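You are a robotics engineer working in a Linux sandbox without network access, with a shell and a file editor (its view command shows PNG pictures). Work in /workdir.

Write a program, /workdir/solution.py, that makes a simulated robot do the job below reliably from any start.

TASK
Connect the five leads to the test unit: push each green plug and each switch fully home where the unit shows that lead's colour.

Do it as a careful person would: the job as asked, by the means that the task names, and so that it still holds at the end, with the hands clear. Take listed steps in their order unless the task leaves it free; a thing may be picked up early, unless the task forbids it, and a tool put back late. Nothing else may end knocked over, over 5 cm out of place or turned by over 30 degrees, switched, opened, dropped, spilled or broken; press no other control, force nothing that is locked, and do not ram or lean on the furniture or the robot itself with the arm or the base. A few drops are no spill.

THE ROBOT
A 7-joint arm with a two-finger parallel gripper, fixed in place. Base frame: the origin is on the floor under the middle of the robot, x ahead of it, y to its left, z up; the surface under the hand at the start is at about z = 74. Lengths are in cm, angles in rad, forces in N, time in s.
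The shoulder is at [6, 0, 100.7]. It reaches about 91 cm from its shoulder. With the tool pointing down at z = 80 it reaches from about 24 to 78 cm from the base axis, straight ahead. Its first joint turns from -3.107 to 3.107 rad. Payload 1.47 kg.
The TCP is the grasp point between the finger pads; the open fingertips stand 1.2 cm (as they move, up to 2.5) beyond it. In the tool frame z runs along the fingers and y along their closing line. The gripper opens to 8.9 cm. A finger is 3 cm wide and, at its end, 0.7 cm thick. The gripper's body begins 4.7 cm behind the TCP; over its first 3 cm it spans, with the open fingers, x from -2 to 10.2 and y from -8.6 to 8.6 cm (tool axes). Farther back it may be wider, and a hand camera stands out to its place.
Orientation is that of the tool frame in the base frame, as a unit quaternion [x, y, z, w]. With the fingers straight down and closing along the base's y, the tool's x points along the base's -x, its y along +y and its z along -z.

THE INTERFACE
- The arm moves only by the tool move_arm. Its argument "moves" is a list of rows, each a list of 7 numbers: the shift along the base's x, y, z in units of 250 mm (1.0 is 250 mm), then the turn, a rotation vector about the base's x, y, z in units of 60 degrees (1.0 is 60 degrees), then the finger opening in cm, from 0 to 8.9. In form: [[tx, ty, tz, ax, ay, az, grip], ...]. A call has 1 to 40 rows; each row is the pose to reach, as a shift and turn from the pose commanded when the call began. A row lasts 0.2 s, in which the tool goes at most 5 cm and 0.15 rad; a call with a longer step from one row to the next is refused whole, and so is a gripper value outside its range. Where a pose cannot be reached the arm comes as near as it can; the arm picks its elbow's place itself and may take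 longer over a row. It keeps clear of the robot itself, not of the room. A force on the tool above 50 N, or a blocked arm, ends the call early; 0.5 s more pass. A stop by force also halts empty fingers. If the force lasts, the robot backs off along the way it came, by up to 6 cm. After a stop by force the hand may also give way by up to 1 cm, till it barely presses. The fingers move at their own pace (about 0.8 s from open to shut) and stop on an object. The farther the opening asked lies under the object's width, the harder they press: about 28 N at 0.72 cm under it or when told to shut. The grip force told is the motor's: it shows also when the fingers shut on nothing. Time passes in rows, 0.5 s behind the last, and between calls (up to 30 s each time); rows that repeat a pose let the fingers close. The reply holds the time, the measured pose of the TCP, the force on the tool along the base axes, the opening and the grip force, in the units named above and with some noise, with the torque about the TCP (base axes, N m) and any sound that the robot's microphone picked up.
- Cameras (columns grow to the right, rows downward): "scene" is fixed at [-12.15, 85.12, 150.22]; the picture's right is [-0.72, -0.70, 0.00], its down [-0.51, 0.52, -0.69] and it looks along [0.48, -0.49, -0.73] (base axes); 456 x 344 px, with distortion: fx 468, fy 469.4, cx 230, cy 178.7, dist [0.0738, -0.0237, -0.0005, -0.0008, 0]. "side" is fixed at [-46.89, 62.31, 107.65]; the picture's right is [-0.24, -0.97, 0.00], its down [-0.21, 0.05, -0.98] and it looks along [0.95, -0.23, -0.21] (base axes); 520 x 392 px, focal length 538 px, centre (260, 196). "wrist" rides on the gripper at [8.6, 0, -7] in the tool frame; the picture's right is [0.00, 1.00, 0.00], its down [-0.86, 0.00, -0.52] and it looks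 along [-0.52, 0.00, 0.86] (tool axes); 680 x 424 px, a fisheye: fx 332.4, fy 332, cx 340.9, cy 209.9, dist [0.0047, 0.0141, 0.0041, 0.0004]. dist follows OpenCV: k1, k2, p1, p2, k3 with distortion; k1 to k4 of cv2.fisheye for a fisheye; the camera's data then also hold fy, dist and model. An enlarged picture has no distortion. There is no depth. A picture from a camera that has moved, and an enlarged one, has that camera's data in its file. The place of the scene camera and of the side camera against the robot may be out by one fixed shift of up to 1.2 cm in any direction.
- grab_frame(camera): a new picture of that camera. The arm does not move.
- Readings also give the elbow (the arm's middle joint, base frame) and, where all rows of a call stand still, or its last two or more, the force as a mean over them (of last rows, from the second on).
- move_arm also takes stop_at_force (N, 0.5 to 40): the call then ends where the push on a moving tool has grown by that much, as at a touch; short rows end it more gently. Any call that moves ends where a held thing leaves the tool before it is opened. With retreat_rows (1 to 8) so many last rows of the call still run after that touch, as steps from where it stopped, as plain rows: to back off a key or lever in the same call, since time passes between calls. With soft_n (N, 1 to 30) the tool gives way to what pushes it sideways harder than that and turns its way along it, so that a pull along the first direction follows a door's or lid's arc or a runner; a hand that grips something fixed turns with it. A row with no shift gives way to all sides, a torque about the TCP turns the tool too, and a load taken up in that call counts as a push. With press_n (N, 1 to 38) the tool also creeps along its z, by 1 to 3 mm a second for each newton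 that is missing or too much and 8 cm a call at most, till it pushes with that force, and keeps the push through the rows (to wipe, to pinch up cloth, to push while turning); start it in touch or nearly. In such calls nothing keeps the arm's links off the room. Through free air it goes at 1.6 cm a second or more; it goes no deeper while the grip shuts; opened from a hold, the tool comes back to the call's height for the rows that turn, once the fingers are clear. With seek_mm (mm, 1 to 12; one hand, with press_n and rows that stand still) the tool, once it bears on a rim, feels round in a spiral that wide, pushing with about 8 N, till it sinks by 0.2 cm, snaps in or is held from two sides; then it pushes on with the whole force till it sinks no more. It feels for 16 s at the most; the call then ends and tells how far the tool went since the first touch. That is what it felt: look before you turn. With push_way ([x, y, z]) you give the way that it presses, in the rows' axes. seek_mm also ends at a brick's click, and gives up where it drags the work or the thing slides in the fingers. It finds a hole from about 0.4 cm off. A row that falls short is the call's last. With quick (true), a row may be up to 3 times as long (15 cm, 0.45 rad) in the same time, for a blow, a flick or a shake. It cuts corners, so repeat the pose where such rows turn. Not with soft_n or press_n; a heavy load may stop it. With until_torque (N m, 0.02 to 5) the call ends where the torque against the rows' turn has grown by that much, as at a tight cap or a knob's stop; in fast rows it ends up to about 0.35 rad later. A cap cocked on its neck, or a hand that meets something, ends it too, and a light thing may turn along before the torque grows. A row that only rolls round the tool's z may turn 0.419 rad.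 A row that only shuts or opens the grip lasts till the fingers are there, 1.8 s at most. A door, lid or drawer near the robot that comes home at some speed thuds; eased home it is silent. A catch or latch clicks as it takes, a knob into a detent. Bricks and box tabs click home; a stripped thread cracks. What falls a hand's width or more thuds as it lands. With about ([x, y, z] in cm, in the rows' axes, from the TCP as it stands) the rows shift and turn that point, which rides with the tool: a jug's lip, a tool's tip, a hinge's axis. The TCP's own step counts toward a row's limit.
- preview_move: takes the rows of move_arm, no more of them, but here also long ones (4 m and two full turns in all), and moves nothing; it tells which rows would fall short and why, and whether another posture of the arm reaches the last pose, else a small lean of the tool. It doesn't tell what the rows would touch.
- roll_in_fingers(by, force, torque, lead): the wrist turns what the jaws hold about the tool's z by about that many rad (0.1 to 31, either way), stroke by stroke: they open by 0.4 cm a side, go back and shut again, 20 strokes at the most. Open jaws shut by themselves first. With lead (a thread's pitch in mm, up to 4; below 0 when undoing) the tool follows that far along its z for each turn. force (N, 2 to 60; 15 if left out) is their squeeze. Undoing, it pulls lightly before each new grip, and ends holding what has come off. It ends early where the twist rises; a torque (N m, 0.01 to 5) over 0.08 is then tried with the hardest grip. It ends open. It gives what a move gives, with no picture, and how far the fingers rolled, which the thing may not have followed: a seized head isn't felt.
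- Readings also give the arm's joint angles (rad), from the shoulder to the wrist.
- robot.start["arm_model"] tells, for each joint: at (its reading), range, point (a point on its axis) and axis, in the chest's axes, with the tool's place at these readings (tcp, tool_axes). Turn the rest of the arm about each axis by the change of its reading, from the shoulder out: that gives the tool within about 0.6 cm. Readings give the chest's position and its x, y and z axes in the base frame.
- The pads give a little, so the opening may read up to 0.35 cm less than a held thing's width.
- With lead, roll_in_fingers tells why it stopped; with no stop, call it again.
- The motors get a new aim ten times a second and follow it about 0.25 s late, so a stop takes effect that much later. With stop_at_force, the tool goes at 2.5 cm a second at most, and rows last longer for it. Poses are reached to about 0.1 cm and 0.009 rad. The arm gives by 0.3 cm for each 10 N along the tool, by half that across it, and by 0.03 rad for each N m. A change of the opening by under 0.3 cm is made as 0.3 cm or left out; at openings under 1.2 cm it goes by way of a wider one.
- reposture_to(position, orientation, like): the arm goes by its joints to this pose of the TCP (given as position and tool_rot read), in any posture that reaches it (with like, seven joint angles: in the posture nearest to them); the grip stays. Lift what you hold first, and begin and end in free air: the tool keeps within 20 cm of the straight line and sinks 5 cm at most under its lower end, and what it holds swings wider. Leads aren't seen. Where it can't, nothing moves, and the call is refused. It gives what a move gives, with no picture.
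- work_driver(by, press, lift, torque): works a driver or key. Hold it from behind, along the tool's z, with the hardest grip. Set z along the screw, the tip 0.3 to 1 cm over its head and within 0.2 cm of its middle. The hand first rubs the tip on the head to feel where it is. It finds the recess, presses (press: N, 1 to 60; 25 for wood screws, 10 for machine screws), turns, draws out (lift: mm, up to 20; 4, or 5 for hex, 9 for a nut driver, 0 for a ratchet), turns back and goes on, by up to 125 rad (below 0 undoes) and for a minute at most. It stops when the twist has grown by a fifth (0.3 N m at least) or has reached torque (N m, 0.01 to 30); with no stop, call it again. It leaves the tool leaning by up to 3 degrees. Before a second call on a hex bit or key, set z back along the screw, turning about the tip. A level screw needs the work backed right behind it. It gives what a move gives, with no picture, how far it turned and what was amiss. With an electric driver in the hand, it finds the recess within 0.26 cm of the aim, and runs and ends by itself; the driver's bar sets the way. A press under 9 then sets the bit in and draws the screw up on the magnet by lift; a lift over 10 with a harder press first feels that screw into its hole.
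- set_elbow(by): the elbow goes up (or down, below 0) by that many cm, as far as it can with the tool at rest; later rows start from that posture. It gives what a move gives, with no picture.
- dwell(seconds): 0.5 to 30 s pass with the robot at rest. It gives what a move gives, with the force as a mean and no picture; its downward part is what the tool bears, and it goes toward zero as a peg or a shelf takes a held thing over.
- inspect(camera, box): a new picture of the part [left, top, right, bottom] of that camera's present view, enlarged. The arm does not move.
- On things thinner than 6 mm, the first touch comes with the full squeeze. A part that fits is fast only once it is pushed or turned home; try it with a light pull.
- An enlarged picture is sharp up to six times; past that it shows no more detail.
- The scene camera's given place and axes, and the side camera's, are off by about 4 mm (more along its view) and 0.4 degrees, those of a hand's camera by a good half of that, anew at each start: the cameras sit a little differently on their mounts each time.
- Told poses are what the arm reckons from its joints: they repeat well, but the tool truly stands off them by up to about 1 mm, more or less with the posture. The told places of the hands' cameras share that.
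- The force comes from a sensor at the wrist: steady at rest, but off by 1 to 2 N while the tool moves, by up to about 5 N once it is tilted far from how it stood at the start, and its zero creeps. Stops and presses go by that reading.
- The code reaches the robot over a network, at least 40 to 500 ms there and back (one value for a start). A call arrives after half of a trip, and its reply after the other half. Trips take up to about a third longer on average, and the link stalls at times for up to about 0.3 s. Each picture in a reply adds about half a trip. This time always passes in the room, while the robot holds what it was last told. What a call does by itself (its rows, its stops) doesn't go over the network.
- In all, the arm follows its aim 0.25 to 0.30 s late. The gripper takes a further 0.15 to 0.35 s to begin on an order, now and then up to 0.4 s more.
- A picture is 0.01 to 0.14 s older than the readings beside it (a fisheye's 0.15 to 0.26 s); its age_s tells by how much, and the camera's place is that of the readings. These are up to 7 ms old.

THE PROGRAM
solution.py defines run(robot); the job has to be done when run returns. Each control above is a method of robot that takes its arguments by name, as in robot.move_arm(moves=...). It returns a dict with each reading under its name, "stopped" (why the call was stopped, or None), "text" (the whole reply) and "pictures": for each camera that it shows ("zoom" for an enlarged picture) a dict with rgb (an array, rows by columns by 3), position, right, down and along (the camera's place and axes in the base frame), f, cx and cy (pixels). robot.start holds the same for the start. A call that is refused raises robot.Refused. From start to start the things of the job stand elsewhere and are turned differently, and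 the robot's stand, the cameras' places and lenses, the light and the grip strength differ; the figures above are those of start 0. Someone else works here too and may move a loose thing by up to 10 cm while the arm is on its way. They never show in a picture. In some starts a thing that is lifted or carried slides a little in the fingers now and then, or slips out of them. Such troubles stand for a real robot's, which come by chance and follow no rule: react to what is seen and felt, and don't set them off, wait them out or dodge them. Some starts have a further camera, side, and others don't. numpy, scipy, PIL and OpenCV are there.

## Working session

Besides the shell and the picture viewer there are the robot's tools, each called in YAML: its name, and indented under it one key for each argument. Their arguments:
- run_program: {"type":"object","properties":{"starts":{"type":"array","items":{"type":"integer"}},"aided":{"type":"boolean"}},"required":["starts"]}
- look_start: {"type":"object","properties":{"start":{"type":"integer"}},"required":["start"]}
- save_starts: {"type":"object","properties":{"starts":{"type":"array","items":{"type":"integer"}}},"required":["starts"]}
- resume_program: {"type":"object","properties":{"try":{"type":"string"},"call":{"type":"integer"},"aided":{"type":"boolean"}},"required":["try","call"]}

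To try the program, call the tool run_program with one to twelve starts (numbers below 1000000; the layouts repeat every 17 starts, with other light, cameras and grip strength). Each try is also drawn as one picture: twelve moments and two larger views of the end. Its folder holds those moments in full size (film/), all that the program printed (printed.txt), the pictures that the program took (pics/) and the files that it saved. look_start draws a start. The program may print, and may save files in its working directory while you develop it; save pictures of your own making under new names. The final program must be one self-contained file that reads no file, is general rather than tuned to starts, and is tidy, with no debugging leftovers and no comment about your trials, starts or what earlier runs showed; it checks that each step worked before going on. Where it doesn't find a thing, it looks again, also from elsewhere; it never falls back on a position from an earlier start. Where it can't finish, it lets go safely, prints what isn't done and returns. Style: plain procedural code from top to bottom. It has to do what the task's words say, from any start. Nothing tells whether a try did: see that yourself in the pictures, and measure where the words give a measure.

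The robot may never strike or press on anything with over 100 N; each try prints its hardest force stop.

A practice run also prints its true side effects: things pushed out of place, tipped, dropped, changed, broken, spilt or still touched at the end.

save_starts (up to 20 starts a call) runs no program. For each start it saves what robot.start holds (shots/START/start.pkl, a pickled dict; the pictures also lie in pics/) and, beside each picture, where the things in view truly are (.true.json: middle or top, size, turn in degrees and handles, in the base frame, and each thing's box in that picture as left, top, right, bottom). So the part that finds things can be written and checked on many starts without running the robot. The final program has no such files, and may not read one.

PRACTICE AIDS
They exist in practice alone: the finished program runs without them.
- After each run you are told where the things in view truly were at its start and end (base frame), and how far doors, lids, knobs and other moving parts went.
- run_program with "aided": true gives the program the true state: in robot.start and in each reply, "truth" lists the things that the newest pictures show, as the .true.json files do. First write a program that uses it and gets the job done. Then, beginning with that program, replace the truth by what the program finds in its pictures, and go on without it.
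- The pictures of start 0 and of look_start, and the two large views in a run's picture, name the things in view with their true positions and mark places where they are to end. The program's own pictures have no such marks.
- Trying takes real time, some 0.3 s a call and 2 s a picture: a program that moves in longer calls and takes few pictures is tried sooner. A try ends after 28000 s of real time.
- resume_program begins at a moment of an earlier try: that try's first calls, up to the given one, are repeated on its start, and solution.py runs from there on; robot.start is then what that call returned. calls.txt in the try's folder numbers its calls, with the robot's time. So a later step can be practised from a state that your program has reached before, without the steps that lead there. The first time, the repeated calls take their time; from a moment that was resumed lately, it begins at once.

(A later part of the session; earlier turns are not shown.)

```bash
cd /workdir; cat src/a_head.py src/b_pics.py src/c_model.py src/d_arm.py
```

```text
"""Connect the five leads to the test unit.

Lengths are in cm. A pose is a 4 x 4 matrix. A connector's frame has its origin at the tip of the nose, x pointing
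the way it is pushed and z up. The unit's frame has its origin midway between the sockets' mouths, x pointing into
the unit, y to the left and z up. The hand works with its camera on the side of the connector's nose.
"""
import collections
import itertools
import math

import cv2
import numpy as np
from scipy.spatial import ConvexHull
from scipy.spatial.transform import Rotation

COLOURS = ('red', 'orange', 'yellow', 'blue', 'white')
PAINT = {'red': (168, 56, 60), 'orange': (222, 110, 43), 'yellow': (205, 170, 45), 'blue': (52, 88, 174),
         'white': (206, 204, 196), 'green': (80, 165, 42), 'black': (48, 48, 48), 'hole': (20, 20, 20),
         'steel': (72, 70, 80), 'metal': (135, 130, 120), 'table': (105, 112, 112), 'top': (88, 98, 112)}

SURFACE = 74.0
SOCKET_HEIGHT = 4.0
SOCKET_PLACES = (23.5, 18.5, 13.5, 8.5, 3.5, -3.5, -8.5, -13.5, -18.5, -23.5)
LABEL_AT = (2.18, 2.99)
LABEL_SIZE = (2.678, 4.273)
FULL_OPENING = 8.9
WORK_OPENING = 2.8
BODY_OPENING = 2.6
CABLE_OPENING = 1.5
FINGER_REACH = 2.55
TRAVEL_HEIGHT = 11.0
CARRY_HEIGHT = 6.5
NEAREST = 29.0
CABLE_LENGTH = 45.0
CABLE_GAP = 2.0
WORK_AREA = (-30, 32)
SURVEY_SPOTS = ((-6.5, 19), (-6.5, 0), (-6.5, -19))

SHADES = COLOURS + ('green', 'dark', 'table', 'unseen')
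CHART_CORNER = np.array([-44.0, -48.0])
CHART_STEP = 0.1
CHART_SHAPE = (520, 960)
CHART_LEVEL = 0.7 - SOCKET_HEIGHT

# grip: the TCP's place along the connector; depth: how far the nose goes into its socket
KINDS = {'plug': {'grip': -3.6, 'width': 1.41, 'depth': 0.75, 'length': 6.08, 'lying': 0.7},
         'switch': {'grip': -3.25, 'width': 1.61, 'depth': 0.75, 'length': 4.04, 'lying': 0.5}}


# Poses

def pose(at=(0, 0, 0), yaw=0.0, pitch=0.0, roll=0.0):
    """A pose from its place and angles; a positive pitch raises the x axis."""
    T = np.eye(4)
    T[:3, :3] = Rotation.from_euler('ZYX', [yaw, -pitch, roll]).as_matrix()
    T[:3, 3] = at
    return T


def angles(T):
    yaw, pitch, roll = Rotation.from_matrix(T[:3, :3]).as_euler('ZYX')
    return yaw, -pitch, roll


def wrapped(angle):
    return (angle + math.pi) % (2 * math.pi) - math.pi


def apply(T, points):
    return np.asarray(points, float) @ T[:3, :3].T + T[:3, 3]


def inverse(T):
    return np.linalg.inv(T)


def hand(at, yaw=0.0, pitch=0.0, roll=0.0):
    """The pose of a tool that points down, with its camera on the side that yaw points to."""
    return pose(at, yaw, pitch, roll) @ np.diag([1.0, -1.0, -1.0, 1.0])


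def tool_pose(reading):
    T = np.eye(4)
    T[:3, :3] = Rotation.from_quat(reading['tool_rot']).as_matrix()
    T[:3, 3] = reading['position']
    return T


def camera_pose(picture):
    T = np.eye(4)
    T[:3] = np.array([picture[key] for key in ('right', 'down', 'along', 'position')], float).T
    return T


# Pictures

def make_view(picture, mount=np.eye(4)):
    """A picture with its camera's pose, corrected by the mount's error."""
    view = {key: picture.get(key) for key in ('rgb', 'f', 'fy', 'cx', 'cy', 'dist', 'model')}
    view['pose'] = camera_pose(picture) @ mount
    return view


def project(view, points):
    x, y, z = np.moveaxis(apply(inverse(view['pose']), points), -1, 0)
    k = view['dist']
    if view['model'] == 'fisheye':
        r = np.hypot(x, y) + 1e-12
        t = np.minimum(np.arctan2(r, z), 1.6)
        s = t * (1 + k[0] * t ** 2 + k[1] * t ** 4 + k[2] * t ** 6 + k[3] * t ** 8) / r
        a, b = x * s, y * s
    else:
        a, b = x / np.maximum(z, 1e-3), y / np.maximum(z, 1e-3)
        if k is not None:
            r2 = np.minimum(a * a + b * b, 1.0)
            s = 1 + k[0] * r2 + k[1] * r2 * r2
            a, b = a * s, b * s
    return np.stack([view['f'] * a + view['cx'], (view['fy'] or view['f']) * b + view['cy']], -1)


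def in_picture(view, pixels, margin=2):
    height, width = view['rgb'].shape[:2]
    return ((pixels > margin) & (pixels < [width - 1 - margin, height - 1 - margin])).all(-1)


def sample(image, pixels):
    pixels = np.clip(pixels, -1e4, 1e4).astype(np.float32)
    return cv2.remap(image, pixels[..., 0], pixels[..., 1], cv2.INTER_LINEAR, borderMode=cv2.BORDER_REPLICATE)


def grid(xs, ys, z, step):
    x, y = np.meshgrid(np.arange(*xs, step), np.arange(*ys, step), indexing='ij')
    return np.stack([x, y, np.full(x.shape, float(z))], -1)


def features(rgb):
    """Brightness and two measures of hue that don't depend on it."""
    r, g, b = np.moveaxis(np.asarray(rgb, np.float32), -1, 0)
    peak = np.maximum(np.maximum(r, g), b) + 20
    return np.stack([0.45 * np.log(peak / 130), (r - g) / peak, ((r + g) / 2 - b) / peak], -1)


def balance(rgb, ground):
    """Scales the colours so that the given ground colour becomes that of the table."""
    return np.asarray(rgb, np.float32) * np.float32(np.array(PAINT['table']) / np.maximum(ground, 10))


# Solid models: lists of convex parts. A part without paint only hides what lies behind it.

def solid(paint, corners):
    """The convex hull of some corners, with its faces and its edges."""
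    hull = ConvexHull(corners)
    edges = {tuple(sorted(set(hull.simplices[i]) & set(hull.simplices[j])))
             for i, around in enumerate(hull.neighbors) for j in around
             if hull.equations[i, :3] @ hull.equations[j, :3] < 0.99999}
    faces = np.unique(hull.equations.round(7), axis=0)
    return {'paint': paint, 'corners': corners, 'edges': np.array(sorted(edges)), 'faces': faces}


def block(paint, xs, width, height, bevel=0.0, at=(0, 0)):
    """A box around the x axis with bevelled edges."""
    half = np.array([xs[1] - xs[0], width, height]) / 2
    signs = np.array(list(itertools.product((-1, 1), repeat=3)))
    corners = np.vstack([signs * (half - bevel * (1 - axis)) for axis in np.eye(3)[:3 if bevel else 1]])
    return solid(paint, corners + (np.mean(xs), *at))


def circle(count=20):
    t = np.arange(count) * 2 * np.pi / count
    return np.c_[np.cos(t), np.sin(t)]


def rod(paint, *sections):
    """A round part around the x axis, from pairs of x and radius."""
    return solid(paint, np.vstack([np.insert(radius * circle(), 0, x, 1) for x, radius in sections]))


def decal(paint, outline, z):
    return solid(paint, np.vstack([np.insert(outline, 2, level, 1) for level in (z - 0.004, z)]))


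def connector_model(kind, colour, sleeve='steel'):
    if kind == 'plug':
        parts = [block('green', (-0.9, 0), 1.012, 0.919, 0.074),
                 block('green', (-1.892, -0.798), 1.2, 1.4, 0.046),
                 rod(colour, (-2.7, 0.38), (-1.75, 0.425)),
                 rod(sleeve, (-5.536, 0.62), (-5.466, 0.686), (-2.758, 0.686), (-2.688, 0.62)),
                 rod(colour, (-6.076, 0.259), (-5.35, 0.466))]
        for side in (-1, 1):
            screw = (-1.343, side * 0.26)
            parts += [block('hole', (-0.01, 0.005), 0.261, 0.327, at=(side * 0.262, -0.055)),
                      decal('hole', 0.195 * circle(10) + screw, 0.712),
                      decal('white', 0.137 * circle(10) + screw, 0.716)]
    else:
        parts = [block('black', (-0.9, -0.063), 2.056, 0.659, 0.051),
                 block('metal', (-0.2, 0), 1.729, 0.41),
                 block(colour, (-1.534, -0.828), 2.394, 0.984, 0.078),
                 block(colour, (-3.416, -1.1), 1.589, 0.963, 0.158),
                 rod(colour, (-4.035, 0.259), (-3.25, 0.466))]
        parts += [decal('hole', 0.119 * circle(10) + (-0.611, side * 0.479), 0.335) for side in (-1, 1)]
    tail = -KINDS[kind]['length']
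    return parts + [rod(None, (tail - 2, 0.22), (tail, 0.22))]


def finger_model(opening):
    parts = []
    for side in (-1, 1):
        inner = 0.03 + side * opening / 2
        parts += [block('black', (-1.5, 1.5), 0.632, 1.6, at=(inner + side * 0.499, 0.347)),
                  block('black', (-1.385, 1.385), 0.183, 1.6, at=(inner + side * 0.092, 0.282)),
                  block(None, (-1.55, 1.55), 0.9, 3.0, at=(inner + side * 0.41, -1.95))]
    return parts


def label_model(colours, places):
    outline = np.vstack([0.35 * circle(12) + np.multiply(corner, np.array(LABEL_SIZE) / 2 - 0.35)
                         for corner in itertools.product((-1, 1), repeat=2)])
    return [decal(colour, outline + (LABEL_AT[0], y), LABEL_AT[1]) for colour, y in zip(colours, places)]


UNIT_BODY = block(None, (0.2, 14), 56, 7, at=(0, -0.5))
OPEN_FINGERS = [solid(None, np.array([(x, side * y, z) for x in (-1.8, 1.8)
                                      for y, z in ((4.2, 1.4), (5.5, 1.4), (8.0, -2.5), (8.6, -6), (4.2, -6))]))
                for side in (-1, 1)]


def cast(parts, eye, rays):
    """The part that each ray meets first (-1 for none), and how many ray lengths away."""
    nearest, which = np.full(len(rays), np.inf), np.full(len(rays), -1)
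    for k, part in enumerate(parts):
        slope = rays @ part['faces'][:, :3].T
        t = -(part['faces'] @ (*eye, 1)) / np.where(np.abs(slope) < 1e-12, 1e-12, slope)
        enter, leave = np.where(slope < 0, t, -np.inf).max(1), np.where(slope >= 0, t, np.inf).min(1)
        hit = (enter < leave) & (enter > 0) & (enter < nearest)
        nearest[hit], which[hit] = enter[hit], k
    return which, nearest


def visible_edges(parts, eye, ground, step=0.08):
    """Points on the edges that show from the eye, the way across each edge, and the change of colour that way."""
    a, b = np.concatenate([part['corners'][part['edges'].T] for part in parts if part['paint']], 1)
    length = np.linalg.norm(b - a, axis=1)
    count = np.where(length < 0.02, 0, np.maximum(1, np.round(length / step))).astype(int)
    edge = np.repeat(np.arange(len(a)), count)
    share = (np.arange(len(edge)) - np.repeat(np.cumsum(count) - count, count) + 0.5) / count[edge]
    points = a[edge] + share[:, None] * (b - a)[edge]
    rays = points - eye
    across = np.cross(rays, (b - a)[edge])
    across /= np.linalg.norm(across, axis=1)[:, None] + 1e-9
    (one, t_one), (other, t_other) = (cast(parts, eye, rays + shift * across) for shift in (0.002, -0.002))
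    looks = features([PAINT.get(part['paint'], [np.nan] * 3) for part in parts] + [PAINT[ground]])
    change = np.nan_to_num(looks[one] - looks[other])
    in_front = np.abs(np.minimum(t_one, t_other) - 1) * np.linalg.norm(rays, axis=1) < 0.03
    shown = in_front & (np.linalg.norm(change, axis=1) > 0.08)
    return points[shown], across[shown], change[shown]


def edge_profiles(view, parts, place, ground, reach):
    """How much of the expected change of colour the picture shows at each distance across each edge."""
    if 'features' not in view:
        view['features'] = cv2.GaussianBlur(features(view['rgb']), (0, 0), 1.0)
    eye = apply(inverse(place), view['pose'][:3, 3])
    points, across, change = visible_edges(parts, eye, ground)
    inside = in_picture(view, project(view, apply(place, points)), 4)
    points, across, change = points[inside], across[inside], change[inside]
    if len(points) < 10:
        return None
    pixel = np.linalg.norm(points - eye, axis=1).mean() / view['f']
    half = max(1, round(max(0.025, reach / 10) / pixel))
    steps = math.ceil(reach / pixel) + 1
    distances = np.arange(-steps - half, steps + half + 1) * pixel
    lines = points[:, None] + distances[None, :, None] * across[:, None]
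    seen = sample(view['features'], project(view, apply(place, lines)))
    wanted = change / (change ** 2).sum(1)[:, None]
    strength = np.einsum('nsk,nk->ns', seen[:, 2 * half:] - seen[:, :-2 * half], wanted)
    return points, across, distances[half:-half], strength


def shift_onto_edges(view, parts, place, reach, ground='table'):
    """Slides a model in its own xy plane to where its edges suit the picture best."""
    profiles = edge_profiles(view, parts, place, ground, 1.5 * reach)
    if profiles is None:
        return place
    _, across, distances, strength = profiles
    shifts = grid((-reach, reach), (-reach, reach), 0, reach / 15).reshape(-1, 3)
    index = np.round((across @ shifts.T - distances[0]) / (distances[1] - distances[0])).astype(int)
    score = np.take_along_axis(np.clip(strength, 0, 0.5), np.clip(index, 0, len(distances) - 1), 1).sum(0)
    return place @ pose(shifts[np.argmax(score)])


def fit(view, parts, start, spread, reaches, ground='table', pivot=(0, 0, 0)):
    """Moves a model till its edges lie on the picture's. Returns its pose and the share of its edges that were found.

    spread tells how far it may be from start: along its x, y, z, and turned about those axes through the pivot.
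    """
    stiffness = 1 / np.square(spread)
    moved, place, share = np.zeros(6), start, 0.0
    for reach in reaches:
        profiles = edge_profiles(view, parts, place, ground, reach)
        if profiles is None:
            return start, 0.0
        points, across, distances, strength = profiles
        rows = np.arange(len(points))
        k = 1 + np.argmax((strength * (1 - 0.6 * (distances / distances[-1]) ** 2))[:, 1:-1], 1)
        before, peak, after = strength[rows, k - 1], strength[rows, k], strength[rows, k + 1]
        between = np.clip(0.5 * (after - before) / np.maximum(2 * peak - before - after, 1e-6), -0.7, 0.7)
        pixel = distances[1] - distances[0]
        error = distances[k] + between * pixel
        weight = np.clip(peak / 0.25, 0, 1) / (1 + (2.5 * error / reach) ** 2) ** 2
        jacobian = np.c_[across, np.cross(points - pivot, across)]
        weighted = jacobian.T * weight / (0.03 + reach / 3) ** 2
        moved += np.linalg.solve(weighted @ jacobian + np.diag(stiffness), weighted @ error - stiffness * moved)
        change = pose(moved[:3] + pivot)
        change[:3, :3] = Rotation.from_rotvec(moved[3:]).as_matrix()
        place = start @ change @ pose(-np.array(pivot, float))
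        share = np.mean((peak > 0.12) & (np.abs(error) < max(0.05, pixel)))
    return place, share


# The arm

def rows_to(job, target, step, hold):
    now = tool_pose(job['reading'])
    shift = target[:3, 3] - now[:3, 3]
    turn = Rotation.from_matrix(target[:3, :3] @ now[:3, :3].T).as_rotvec()
    count = max(min(math.ceil(np.linalg.norm(shift) / step), 36 - hold), math.ceil(np.linalg.norm(turn) / 0.12), 1)
    shares = [k / count for k in range(1, count + 1)] + [1.0] * hold
    return [[*map(float, shift * s / 25), *map(float, turn * s / (math.pi / 3)), job['opening']] for s in shares]


def move(job, target, step=3.5, hold=1, **options):
    """Moves the tool in a straight line. Returns False if the move was stopped on the way."""
    job['reading'] = job['robot'].move_arm(moves=rows_to(job, target, step, hold), **options)
    return job['reading']['stopped'] is None


def here(job):
    return tool_pose(job['reading'])


def distance_to(job, target):
    return np.linalg.norm(target[:3, 3] - here(job)[:3, 3])


def move_exactly(job, target):
    for _ in range(3):
        move(job, target)
        if distance_to(job, target) < 0.04:
            break
    return distance_to(job, target) < 0.3


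def set_opening(job, opening):
    job['opening'] = opening
    move(job, here(job), hold=4)


def rise(job, height=TRAVEL_HEIGHT, step=2.5):
    missing = job['table'] + height - here(job)[2, 3]
    if missing > 0.3:
        move(job, pose((0, 0, missing)) @ here(job), step, hold=0)


def look(job, at=None, size=0.0):
    """A picture from the hand's camera: all of it, or enlarged to show size cm around a point."""
    if at is None:
        picture = job['robot'].grab_frame(camera='wrist')['pictures']['wrist']
    else:
        lens = dict(job['lens'], pose=here(job) @ job['camera'] @ job['mount'])
        half = min(lens['f'] * size / np.linalg.norm(at - lens['pose'][:3, 3]), 200)
        middle = np.clip(project(lens, at), half, np.array(lens['rgb'].shape[1::-1]) - half)
        box = [int(round(v)) for v in (*(middle - half), *(middle + half))]
        picture = job['robot'].inspect(camera='wrist', box=box)['pictures']['zoom']
    return make_view(picture, job['mount'])


def hand_for_view(job, point, height, yaw, pitch=0.3):
    """The tool's pose that puts the camera at a height straight above a point."""
    tool = hand((0, 0, 0), yaw, pitch)
    return pose(np.array(point) + (0, 0, height) - (tool @ job['camera'])[:3, 3]) @ tool


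def go_over(job, target):
    """Takes the hand to a pose high over the table, in a posture that leaves the wrist room to turn."""
    roll = job['reading']['joint angles'][6]
    if abs(roll) > 1.8:
        move(job, here(job) @ pose(yaw=-roll), hold=0)
    move(job, target, hold=2)
    if distance_to(job, target) < 1 and np.abs(job['reading']['joint angles'])[[2, 4]].max() < 1.7:
        return
    debug('  reposture', distance_to(job, target), job['reading']['joint angles'])
    above = pose((0, 0, 6)) @ target
    azimuth = math.atan2(target[1, 3], target[0, 3])
    move(job, above)
    try:
        job['reading'] = job['robot'].reposture_to(
            position=above[:3, 3].tolist(), orientation=Rotation.from_matrix(above[:3, :3]).as_quat().tolist(),
            like=[azimuth, 0.0, 0.0, 1.8, 0.0, 1.3, wrapped(azimuth - angles(target @ hand((0, 0, 0)))[0])])
    except job['robot'].Refused:
        job['reading'] = job['robot'].set_elbow(by=10)
    move(job, target, hold=2)
```

```bash
cd /workdir; cat src/e_unit.py src/f_chart.py
```

```text
# Finding the unit and the camera's true place

def nearest_hue(looks, names):
    hues = features([PAINT[name] for name in names])[:, 1:]
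    return np.argmax(looks[..., 1:] @ (hues / np.linalg.norm(hues, axis=1)[:, None]).T, -1)


def label_spots(view):
    """The middles of all spots of strong colour that have a label's size, taken to lie at the labels' height."""
    points = grid((-40, 100), (-100, 100), SURFACE + SOCKET_HEIGHT + LABEL_AT[1], 0.25)
    pixels = project(view, points)
    seen = in_picture(view, pixels)
    if not seen.any():
        return []
    rgb = sample(view['rgb'], pixels)
    looks = features(balance(rgb, np.median(rgb[seen], 0)))
    hue = nearest_hue(looks, ('red', 'orange', 'yellow', 'blue', 'green'))
    strong = seen & (np.hypot(looks[..., 1], looks[..., 2]) > 0.3)
    spots = []
    for k in range(4):
        mask = cv2.morphologyEx((strong & (hue == k)).astype(np.uint8), cv2.MORPH_OPEN,
                                cv2.getStructuringElement(cv2.MORPH_ELLIPSE, (7, 7)))
        _, _, stats, middles = cv2.connectedComponentsWithStats(mask)
        spots += [points[0, 0, :2] + 0.25 * middle[::-1]
                  for middle, area in zip(middles[1:], stats[1:, 4] / 16) if 6 < area < 20]
    return spots


def rough_unit(view):
    """The unit's pose from its row of labels, or None if too few of them show."""
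    spots = np.array(label_spots(view)).reshape(-1, 2)
    places = np.array(SOCKET_PLACES)
    best, unit = 5.5, None
    for one, other in itertools.permutations(spots, 2):
        span = np.linalg.norm(one - other)
        left = (one - other) / max(span, 1e-6)
        ahead = np.array([left[1], -left[0]])
        if span < 12 or ahead @ one < 0:
            continue
        for a, b in itertools.combinations(places, 2):
            if abs(a - b - span) > 1.2:
                continue
            middle = (one + other) / 2 - left * (a + b) / 2
            gaps = np.linalg.norm(spots - (middle + places[:, None] * left)[:, None], axis=2).min(1)
            score = np.clip(1.5 - gaps, 0, 1).sum() - 0.01 * np.minimum(gaps, 1.5).sum()
            if score > best:
                best = score
                unit = pose((*(middle - ahead * LABEL_AT[0]), SURFACE + SOCKET_HEIGHT), math.atan2(ahead[1], ahead[0]))
    return unit


def search_unit(job):
    for picture in job['robot'].start['pictures'].values():
        unit = rough_unit(make_view(picture))
        if unit is not None:
            return unit
    for azimuth in (0.4, 1.0, -0.3, -0.9):
        go_over(job, pose(yaw=azimuth) @ hand((45, 0, SURFACE + 32), 0, 0.5))
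        for camera in ('wrist', 'scene'):
            unit = rough_unit(make_view(job['robot'].grab_frame(camera=camera)['pictures'][camera]))
            if unit is not None:
                return unit
    return None


def calibrate_camera(job, view):
    """Finds how the hand's camera sits on its mount from the open fingertips in its picture."""
    told = view['pose'] @ inverse(job['mount'])
    tool = told @ inverse(job['camera'])
    view = dict(view, pose=told)
    parts = finger_model(job['reading']['gripper_width'])
    starts = [shift_onto_edges(view, parts, pose(told[:3, 2] * nearer) @ tool, 0.8) for nearer in (-0.6, -0.2, 0.2, 0.6)]
    seen, share = max((fit(view, parts, start, (0.6, 0.6, 0.6, 0.004, 0.004, 0.004), (0.4, 0.3, 0.2, 0.1, 0.06, 0.06),
                           pivot=job['camera'][:3, 3]) for start in starts), key=lambda result: result[1])
    if share > 0.7:
        job['mount'] = inverse(told) @ tool @ inverse(seen) @ told
    return share > 0.7


def table_colour(job, view):
    """The usual colour of the table in a picture, taken where the unit doesn't hide it."""
    points = apply(job['unit'], grid((-32, -3), (-36, 36), -SOCKET_HEIGHT, 0.4))
    pixels = project(view, points)
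    seen = in_picture(view, pixels)
    return np.median(sample(view['rgb'], pixels)[seen], 0) if seen.sum() > 20 else np.median(view['rgb'], (0, 1))


def paint_at(job, view, points, names):
    """Which of some paints a picture shows at some points."""
    seen = np.median(sample(view['rgb'], project(view, points)).reshape(-1, 3), 0)
    gaps = features(balance(seen, table_colour(job, view))) - features([PAINT[name] for name in names])
    return names[np.argmin(np.linalg.norm(gaps, axis=1))]


def read_labels(job, view):
    x, z = LABEL_AT
    return [paint_at(job, view, apply(job['unit'], grid((x - 0.6, x + 0.6), (y - 1, y + 1), z, 0.2)), COLOURS)
            for y in SOCKET_PLACES]


def green_side(job, view):
    """Which half of the row has the green sockets: 1 for the left, -1 for the right."""
    ground = table_colour(job, view)
    green = 0
    for y in SOCKET_PLACES:
        points = apply(job['unit'] @ pose((0, y, 0), pitch=math.pi / 2), grid((-1, 1), (-1.2, 1.2), 0, 0.1))
        looks = features(balance(sample(view['rgb'], project(view, points)), ground))
        green += np.sign(y) * np.mean(np.linalg.norm(looks[..., 1:] - features(PAINT['green'])[1:], axis=-1) < 0.2)
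    return np.sign(green)


def survey_unit(job):
    """Measures the unit and lists its sockets by kind and colour. Returns False if it can't be made out."""
    job['unit'] = search_unit(job)
    if job['unit'] is None:
        return False
    yaw = angles(job['unit'])[0]
    go_over(job, hand_for_view(job, apply(job['unit'], (-7, 0, 0)), 26, yaw, 0.4))
    set_opening(job, FULL_OPENING)
    for aside, height in ((0, 0), (3, 2), (-3, 4)):
        move(job, hand_for_view(job, apply(job['unit'], (-7, aside, 0)), 26 + height, yaw, 0.4))
        view = look(job)
        if not calibrate_camera(job, view):
            continue
        view = look(job)
        unit = rough_unit(view)
        if unit is None:
            continue
        job['unit'] = unit
        colours = read_labels(job, view)
        unit, share = fit(view, label_model(colours, SOCKET_PLACES), unit, (1, 1, 1, 1e-4, 1e-4, 0.05),
                          (0.8, 0.6, 0.4, 0.3, 0.2, 0.2), 'top')
        job['unit'] = unit
        side = green_side(job, view)
        sockets = {('plug' if y * side > 0 else 'switch', colour): y for colour, y in zip(colours, SOCKET_PLACES)}
        debug('unit', unit[:3, 3], math.degrees(angles(unit)[0]), share, colours, side, job['mount'][:3, 3])
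        if share > 0.5 and len(sockets) == len(SOCKET_PLACES):
            job.update(sockets=sockets, labels=label_model(colours, SOCKET_PLACES), table=unit[2, 3] - SOCKET_HEIGHT, yaw=angles(unit)[0])
            return True
    return False


# Charts: what a picture shows at each place of the table, as seen from above in the unit's frame

def cells(points):
    """The column and row in a chart of points in the unit's frame."""
    return (np.asarray(points)[..., 1::-1] - CHART_CORNER[::-1]) / CHART_STEP


def chart_points():
    return np.dstack([CHART_CORNER + CHART_STEP * np.moveaxis(np.indices(CHART_SHAPE), 0, -1), np.full(CHART_SHAPE, CHART_LEVEL)])


def read_chart(chart, points):
    column, row = np.moveaxis(np.round(cells(points)).astype(int), -1, 0)
    return chart[np.clip(row, 0, chart.shape[0] - 1), np.clip(column, 0, chart.shape[1] - 1)]


def shadow(parts, place, eye):
    """The cells of a chart that a model hides from the eye."""
    mask = np.zeros(CHART_SHAPE, np.uint8)
    for part in parts:
        rays = apply(place, part['corners']) - eye
        outline = cells(eye + rays * (CHART_LEVEL - eye[2]) / np.minimum(rays[:, 2:], -1.0))
        cv2.fillConvexPoly(mask, cv2.convexHull(np.round(outline).astype(np.int32)), 1)
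    return mask > 0


def disc(radius):
    size = 2 * round(radius / CHART_STEP) + 1
    return cv2.getStructuringElement(cv2.MORPH_ELLIPSE, (size, size))


def grown(mask, radius):
    return cv2.dilate(mask.astype(np.uint8), disc(radius)) > 0


def distances_from(mask):
    return np.minimum(CHART_STEP * cv2.distanceTransform((~mask).astype(np.uint8), cv2.DIST_L2, 5), 100)


def eye_of(job, view):
    return apply(inverse(job['unit']), view['pose'][:3, 3])


def make_chart(job, view):
    """For each cell, the index in SHADES of what the picture shows there."""
    pixels = project(view, apply(job['unit'], chart_points()))
    eye = eye_of(job, view)
    tool = inverse(job['unit']) @ view['pose'] @ inverse(job['camera'] @ job['mount'])
    seen = in_picture(view, pixels) & ~shadow([UNIT_BODY], np.eye(4), eye) & ~shadow(OPEN_FINGERS, tool, eye)
    rgb = balance(sample(view['rgb'], pixels), table_colour(job, view))
    rgb[~seen] = PAINT['table']
    looks = cv2.GaussianBlur(features(rgb), (0, 0), 0.6)
    around = features(cv2.medianBlur(np.clip(rgb, 0, 255).astype(np.uint8), 45))
    lighter = looks[..., 0] - around[..., 0]
    chart = np.full(CHART_SHAPE, SHADES.index('table'), np.uint8)
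    chart[lighter < -0.15] = SHADES.index('dark')
    chart[lighter > 0.06] = SHADES.index('white')
    names = ('red', 'orange', 'yellow', 'blue', 'green')
    hue = looks[..., 1:] - features(PAINT['table'])[1:]
    coloured = np.linalg.norm(hue, axis=-1) > 0.2
    chart[coloured] = np.array([SHADES.index(name) for name in names])[nearest_hue(looks[coloured], names)]
    large_things = np.linalg.norm(around[..., 1:] - features(PAINT['table'])[1:], axis=-1) > 0.3
    chart[~seen | grown(cv2.erode(large_things.astype(np.uint8), disc(1.2)), 2.6)] = SHADES.index('unseen')
    return chart


def patch(xs, ys):
    """Points that fill a rectangle and its mirror image."""
    x, y = np.meshgrid(*(np.linspace(*span, 2 + int((span[1] - span[0]) / 0.3)) for span in (xs, ys)))
    return np.c_[np.r_[x.flat, x.flat], np.r_[y.flat, -y.ravel()]]


def turned(points, yaw):
    """Points in the plane, turned by each of some angles."""
    c, s = np.cos(yaw)[..., None], np.sin(yaw)[..., None]
    return np.stack([c * points[:, 0] - s * points[:, 1], s * points[:, 0] + c * points[:, 1]], -1)


def cell_places(mask, every=2):
    return CHART_CORNER + CHART_STEP * every * np.argwhere(mask[::every, ::every])


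def shows(chart, *shades):
    return np.isin(chart, [SHADES.index(shade) for shade in shades])


def spot_connector(chart, end, where):
    """The pose in the unit's frame at which a chart looks most like a connector, and how much (0 to 1)."""
    kind, colour = end
    lead = shows(chart, colour)
    if kind == 'plug':
        core, anchor = shows(chart, 'green'), (-0.9, 0)
        marks = [(core, patch((-0.9, -0.2), (0.1, 0.35)), 1), (core, patch((-1.75, -1.0), (0.45, 0.5)), 0.5),
                 (lead, patch((-2.55, -2.15), (0.05, 0.25)), 2), (lead, patch((-6.1, -5.7), (0.0, 0.15)), 1.5),
                 (shows(chart, 'white', 'dark', 'table'), patch((-5.1, -3.1), (0.1, 0.4)), 0.5)]
        beside = patch((0.4, 0.5), (0.1, 0.4))
    else:
        core, anchor = lead, (-1.9, 0)
        marks = [(shows(chart, 'dark'), patch((-0.6, -0.25), (0.15, 0.8)), 1), (lead, patch((-1.35, -1.0), (0.6, 1.05)), 1.5),
                 (lead, patch((-3.2, -1.2), (0.15, 0.65)), 2), (lead, patch((-4.1, -3.5), (0.0, 0.12)), 0.5)]
        beside = np.vstack([patch((-4.6, -2.2), (1.3, 1.4)), patch((-5.2, -4.0), (0.7, 0.9)), patch((-0.4, -0.1), (0.2, 1.0))])
    seeds = cell_places((cv2.blur(core.astype(np.float32), (9, 9)) > 0.55) & where)
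    if not len(seeds):
        return None, 0.0
    yaws = np.arange(48) * 2 * np.pi / 48

    def share(mask, points):
        return read_chart(mask, seeds[:, None, None] + turned(points - anchor, yaws)).mean(-1)

    score = np.average([share(mask, points) for mask, points, _ in marks], 0, [weight for _, _, weight in marks])
    score -= 0.6 * share(core, beside)
    seed, k = np.unravel_index(np.argmax(score), score.shape)
    return pose((*seeds[seed], KINDS[kind]['lying'] - SOCKET_HEIGHT), yaws[k]) @ pose((-anchor[0], 0, 0)), score[seed, k]


def around_point(point, radius):
    mask = np.zeros(CHART_SHAPE, np.uint8)
    return cv2.circle(mask, [int(v) for v in cells(point)], round(radius / CHART_STEP), 1, -1) > 0


def along_line(points, radius):
    mask = np.zeros(CHART_SHAPE, np.uint8)
    return grown(cv2.polylines(mask, [np.round(cells(points)).astype(np.int32)], False, 1), radius)


def trace_cable(chart, colour, tail, steps):
    """Follows a lead's cable backward from a connector's tail. Returns points 0.5 cm apart."""
    worth = shows(chart, colour) + 0.3 * shows(chart, 'dark') + 0.15 * shows(chart, *COLOURS)
    worth = cv2.GaussianBlur(worth.astype(np.float32), (0, 0), 1.5)
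    bends = np.linspace(-0.36, 0.36, 7)
    paths, headings, scores = tail[None, None, :2, 3], np.array([angles(tail)[0] + math.pi]), np.zeros(1)
    for _ in range(steps):
        parent = np.repeat(np.arange(len(paths)), len(bends))
        headings = (headings[:, None] + bends).ravel()
        points = paths[parent, -1] + 0.5 * np.c_[np.cos(headings), np.sin(headings)]
        scores = (scores[:, None] - 2.0 * bends ** 2).ravel() + read_chart(worth, points)
        order = np.argsort(-scores)
        _, first = np.unique(np.round(np.c_[points, headings][order] / 0.12), axis=0, return_index=True)
        keep = order[np.sort(first)[:150]]
        paths, headings, scores = np.concatenate([paths[parent[keep]], points[keep, None]], 1), headings[keep], scores[keep]
    return paths[0]
```

```bash
cd /workdir; cat src/g_find.py src/h_plan.py
```

```text
# Finding the connectors. An end is a pair of kind and colour; its place is its pose in the unit's frame.

def partner(end):
    return ('switch' if end[0] == 'plug' else 'plug'), end[1]


def name_of(end):
    return f"the {end[1]} lead's {end[0]}"


def home_place(job, end):
    return pose((KINDS[end[0]]['depth'], job['sockets'][end], 0))


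def grip_point(end, place):
    return apply(place, (KINDS[end[0]]['grip'], 0, 0))


def footprint(end, place):
    return shadow(connector_model(*end)[:-1], place, place[:3, 3] + (0, 0, 1000))


def view_from(job, point, height, yaw):
    """Takes the camera over a point of the unit's frame, or as near to that as leaves the arm room to fold."""
    point = apply(job['unit'], point)
    pitch = np.clip((np.linalg.norm(point[:2]) - 30) / 30, 0.05, 0.3)
    target = hand_for_view(job, point, height, job['yaw'] + yaw, pitch)
    target[:2, 3] *= max(1, NEAREST / np.linalg.norm(target[:2, 3]))
    rise(job)
    job['opening'] = FULL_OPENING
    go_over(job, target)


def socket_seen(job, view, end):
    """The pose of a socket's mouth, measured from the labels above it."""
    y = job['sockets'][end]
    near = [label for label, place in zip(job['labels'], SOCKET_PLACES) if abs(place - y) < 8]
    unit, share = fit(view, near, job['unit'], (0.3, 0.3, 0.3, 0.003, 0.002, 0.003), (0.4, 0.3, 0.2, 0.1, 0.1), 'top', (0, y, 0))
    return pose(apply(unit if share > 0.5 else job['unit'], (0, y, 0)), job['yaw'])


def depth_in_socket(job, view, end):
    """How deep a connector is seen to sit in its socket, or None if it isn't there."""
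    mouth = job['unit'] @ pose((0, job['sockets'][end], 0))
    parts = connector_model(*end, sleeve=None) + [block(None, (0, 1), 4, 2)]
    fits = [fit(view, parts, mouth @ pose((depth, 0, 0)), (0.4, 0.1, 0.05, 0.01, 0.02, 0.02), (0.3, 0.2, 0.1, 0.1), pivot=(-1, 0, 0))
            for depth in (KINDS[end[0]]['depth'], 0.3)]
    place, share = max(fits, key=lambda result: result[1])
    marks = (((-2.5, -2.1), 0.4), ((-5.9, -5.6), 0.35)) if end[0] == 'plug' else (((-2.2, -1.2), 0.48), ((-3.2, -2.4), 0.48))
    coloured = all(paint_at(job, view, apply(place, grid(xs, (-0.15, 0.16), z, 0.1)), COLOURS + ('table', 'black')) == end[1]
                   for xs, z in marks)
    job['dev'].append('%s%s %.2f %d' % (end[1][0], end[0][0], share, coloured))  # dev
    return apply(inverse(mouth), place[:3, 3])[0] if coloured and share > 0.25 else None


def survey_table(job, spots):
    """Looks at the table from above some spots and notes which connectors are in their sockets and where the others lie."""
    if apply(inverse(job['unit']), here(job)[:3, 3])[1] < 0:
        spots = spots[::-1]
    views = []
    for x, y in spots:
        view_from(job, (x, y, -SOCKET_HEIGHT), 26, 0)
        views.append(look(job))
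    eyes = np.array([eye_of(job, view) for view in views])
    job['dev'] = []  # dev
    job['depths'] = {}
    for end, y in job['sockets'].items():
        depth = depth_in_socket(job, views[np.argmin(np.linalg.norm(eyes - (-5, y, 0), axis=1))], end)
        if depth is not None:
            job['depths'][end] = depth
    charts = [make_chart(job, view) for view in views]
    distances = [np.linalg.norm(chart_points() - eye, axis=-1) + 1000 * shows(chart, 'unseen') for chart, eye in zip(charts, eyes)]
    job['chart'] = np.choose(np.argmin(distances, 0), charts)
    job['loose'] = {}
    scores = {}
    for chart, eye, distance in zip(charts, eyes, distances):
        where = distance < 42
        for end in job['depths']:
            where &= ~grown(shadow(connector_model(*end), home_place(job, end), eye), 0.3)
        for end in set(job['sockets']) - set(job['depths']):
            place, score = spot_connector(chart, end, where & ~job['false leads'].get(end, np.False_))
            if score > 0.55 and (score := score - 0.01 * read_chart(distance, place[:3, 3])) > scores.get(end, 0):
                scores[end], job['loose'][end] = score, place
    dev_survey(job, views, scores)  # dev


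def examine(job, end):
    """Takes a close look at a loose connector. Returns its place and a chart of its surroundings, or None."""
    rough = job['loose'][end]
    middle = grip_point(end, rough)
    view_from(job, middle, 19.5, np.clip(angles(rough)[0], -1.2, 1.2))
    view = look(job)
    chart = make_chart(job, view)
    where = around_point(middle, 12) & ~job['false leads'].get(end, np.False_)
    for other in job['depths']:
        where &= ~grown(shadow(connector_model(*other), home_place(job, other), eye_of(job, view)), 0.3)
    rough, score = spot_connector(chart, end, where)
    if score < 0.5:
        return None
    close = look(job, apply(job['unit'] @ rough, (-KINDS[end[0]]['length'] / 2, 0, 0)), 4.5)
    parts = connector_model(*end)
    start = shift_onto_edges(close, parts, job['unit'] @ rough, 0.6)
    place, share = fit(close, parts, start, (0.5, 0.5, 0.2, 0.2, 0.1, 0.15), (0.4, 0.3, 0.2, 0.1, 0.06, 0.06), pivot=(-2.5, 0, 0))
    place = inverse(job['unit']) @ place
    dev_close(job, end, view, close, place, score, share)  # dev
    if share < 0.35:
        return None
    return place, chart, eye_of(job, view)
# Choosing what to take next, where to hold it and where to lay it

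def cable_when_home(job, colour):
    """The bow that a lead's cable will make on the table once both its ends are home."""
    a, b = (apply(home_place(job, (kind, colour)), (-KINDS[kind]['length'], 0, 0))[:2] for kind in KINDS)
    t = np.linspace(0, 1, 60)[:, None]
    for bow in range(30, 0, -1):
        pulls = (0.9 * a + 0.1 * b - (bow, 0), 0.1 * a + 0.9 * b - (bow, 0))
        path = (1 - t) ** 3 * a + 3 * t * (1 - t) * ((1 - t) * pulls[0] + t * pulls[1]) + t ** 3 * b
        if np.linalg.norm(np.diff(path, axis=0), axis=1).sum() < CABLE_LENGTH:
            break
    return path


def overlap(job, path, end):
    """How far a loose connector has to go back for a cable along this path to stay off it and off its own cable."""
    behind = np.arange(26.0)
    line = apply(job['loose'][end], np.outer(-behind, (1, 0, 0)))[:, :2]
    near = np.linalg.norm(line[:, None] - path, axis=2).min(1) < CABLE_GAP
    return behind[near].max() + 1 if near.any() else 0.0


def leading_end(job, colour):
    """The end of a lead that gets to its socket without passing the other end, which would twist a loop into it."""
    def lead_over_partner(end):
        side = np.sign(job['sockets'][end] - job['sockets'][partner(end)])
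        return side * (job['sockets'][end] - grip_point(partner(end), job['loose'][partner(end)])[1])
    return max(((kind, colour) for kind in KINDS), key=lead_over_partner)


def choose_step(job, ends):
    """The connector to work on next, and the paths of the cables that it has to make way for (none if it is to go home).

    A lead that is begun is finished first. A lead caught under another is hard to get out, so the leads go in the
    order that needs the least making way, and whatever the next one would cover is moved back before.
    """
    colours = sorted({colour for kind, colour in ends if partner((kind, colour)) in ends})
    single = [end for end in ends if end[1] not in colours]
    if single:
        return min(single, key=lambda end: job['tries'][end]), []
    paths = {colour: cable_when_home(job, colour) for colour in colours}
    overlaps = {(colour, end): overlap(job, paths[colour], end) for colour in colours for end in ends}

    def earlier(order, end):
        return order[:order.index(end[1])]

    def trouble(order):
        shifts = np.array([max((overlaps[colour, end] for colour in earlier(order, end)), default=0) for end in ends])
        return (shifts > 0).sum() + (shifts ** 2).sum() / 200

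    order = min(itertools.permutations(colours), key=trouble)
    in_the_way = [end for end in ends if end[1] != order[0] and overlaps[order[0], end] and job['shifts'][end] < 3]
    debug('    order', ''.join(colour[0] for colour in order), trouble(order), [(tag(end), overlaps[order[0], end]) for end in in_the_way])
    if not in_the_way:
        return leading_end(job, order[0]), []
    end = max(in_the_way, key=lambda end: overlaps[order[0], end])
    return end, [paths[colour] for colour in earlier(order, end)]


def tall_things(job):
    mask = shadow([UNIT_BODY], np.eye(4), np.array([0, 0, 1000.0]))
    for end in job['depths']:
        mask |= footprint(end, home_place(job, end))
    return mask


def other_connectors(job, end):
    mask = np.zeros(CHART_SHAPE, bool)
    for other, place in job['loose'].items():
        if other != end:
            mask |= footprint(other, place)
    return mask


def list_holds(job, end, place, chart, eye):
    """Places where the fingers could take a lead, from the connector's own grip backward along the cable.

    Each has its pose, its distance behind the nose, the opening it needs and the area of what is in the fingers' way.
    """
    kind, colour = end
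    size = KINDS[kind]
    others = other_connectors(job, end)
    cable = trace_cable(np.where(others, SHADES.index('dark'), chart), colour, place @ pose((-size['length'], 0, 0)), 36)
    outline = grown(shadow(connector_model(*end)[:-1], place, eye), 0.35)
    own = shows(chart, colour) & (outline | along_line(cable, 0.5))
    if kind == 'plug':
        own |= shows(chart, 'green', 'white') & outline
    foreign = cv2.morphologyEx((shows(chart, 'green', *COLOURS) & ~own).astype(np.uint8), cv2.MORPH_OPEN, np.ones((2, 3)))
    foreign = (foreign > 0) | others
    tall = tall_things(job)
    line = np.vstack([place[:2, 3], cable])
    lengths = np.r_[0, size['length'] + 0.5 * np.arange(len(cable))]
    holds = []
    for behind in np.arange(-size['grip'], lengths[-1] - 1.5, 0.5):
        front, middle, back = np.array([np.interp(behind + np.array([-1.5, 0, 1.5]), lengths, axis) for axis in line.T]).T
        hold = pose((*(front + 2 * middle + back) / 4, -SOCKET_HEIGHT), math.atan2(*(front - back)[::-1]))
        on_body = behind < size['length'] + 1.2
        opening = BODY_OPENING if on_body else CABLE_OPENING
        clutter = area_in(foreign, hold, (-1.7, 1.7), opening / 2 + 0.8) + area_in(tall, hold, (-1.9, 1.9), opening / 2 + 2)
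        cost = clutter + 0.1 * area_in(foreign, hold, (-2.5, 2.5), opening / 2 + 1.6) + 0.012 * behind
        if not holds:
            clutter += area_in(foreign, hold, (1.7, behind), 0.6)
        if on_body or area_in(own, hold, (-1.5, 1.5), 0.4) > 0.3:
            holds.append({'pose': hold, 'behind': behind, 'opening': opening, 'clutter': clutter, 'cost': cost})
    job['dev'] = (foreign, tall, cable)  # dev
    return holds


def area_in(mask, place, xs, half_width):
    points = apply(place, grid(xs, (-half_width, half_width), 0, CHART_STEP))
    return read_chart(mask, points).sum() * CHART_STEP ** 2


def choose_resting_place(job, end, hold, paths):
    """Where to draw a hold to, so that the connector trails out onto a clear part of the table, behind some paths."""
    tall = tall_things(job)
    taken = shows(job['chart'], 'unseen', *(colour for colour in COLOURS if colour != end[1]))
    taken &= ~grown(footprint(end, job['loose'][end]), 0.5)
    taken = (cv2.morphologyEx(taken.astype(np.uint8), cv2.MORPH_OPEN, np.ones((2, 3))) > 0) | tall | other_connectors(job, end)
    if partner(end) in job['loose']:
        taken |= along_line(apply(job['loose'][partner(end)], [(0, 0, 0), (-20, 0, 0)]), 0.2)
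    room = distances_from(taken)
    bows = np.zeros(CHART_SHAPE, np.uint8)
    for path in paths:
        cv2.fillPoly(bows, [np.round(cells(path)).astype(np.int32)], 1)
    room_behind_bows = distances_from(bows > 0) - distances_from(bows == 0)
    best, choice = -np.inf, None
    for turn, distance in itertools.product(np.linspace(-1.4, 1.4, 29), range(3, 26)):
        goal = hold['pose'] @ pose(yaw=turn) @ pose((-distance, 0, 0))
        x, y = goal[:2, 3]
        body = apply(goal, [(hold['behind'] - behind, 0, 0) for behind in (0, 1.5, 3, 4.5, 6)])
        score = min(read_chart(room, body[1:4]).min(), 4.0) + min(read_chart(room, goal[:3, 3]), 2.0)
        score -= 2 * max(CABLE_GAP + 1.5 - read_chart(room_behind_bows, body).min(), 0)
        score -= 0.06 * distance + 0.8 * abs(turn) + 1.5 * max(abs(angles(goal)[0]) - 1.2, 0)
        score -= max(WORK_AREA[0] - x, 0) + max(x + 8, 0) + max(abs(y) - WORK_AREA[1], 0)
        score -= max(NEAREST - np.linalg.norm(apply(job['unit'], goal[:3, 3])[:2]), 0)
        score -= 5 * read_chart(tall, np.linspace(hold['pose'][:3, 3], goal[:3, 3], 20)).any()
        if partner(end) in job['depths']:
            span = apply(home_place(job, partner(end)), (-10, 0, 0))[:2] - apply(goal, (-4, 0, 0))[:2]
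            score -= max(hold['behind'] + np.linalg.norm(span) + 7 - CABLE_LENGTH, 0)
        if score > best:
            best, choice = score, goal
    return choice
```

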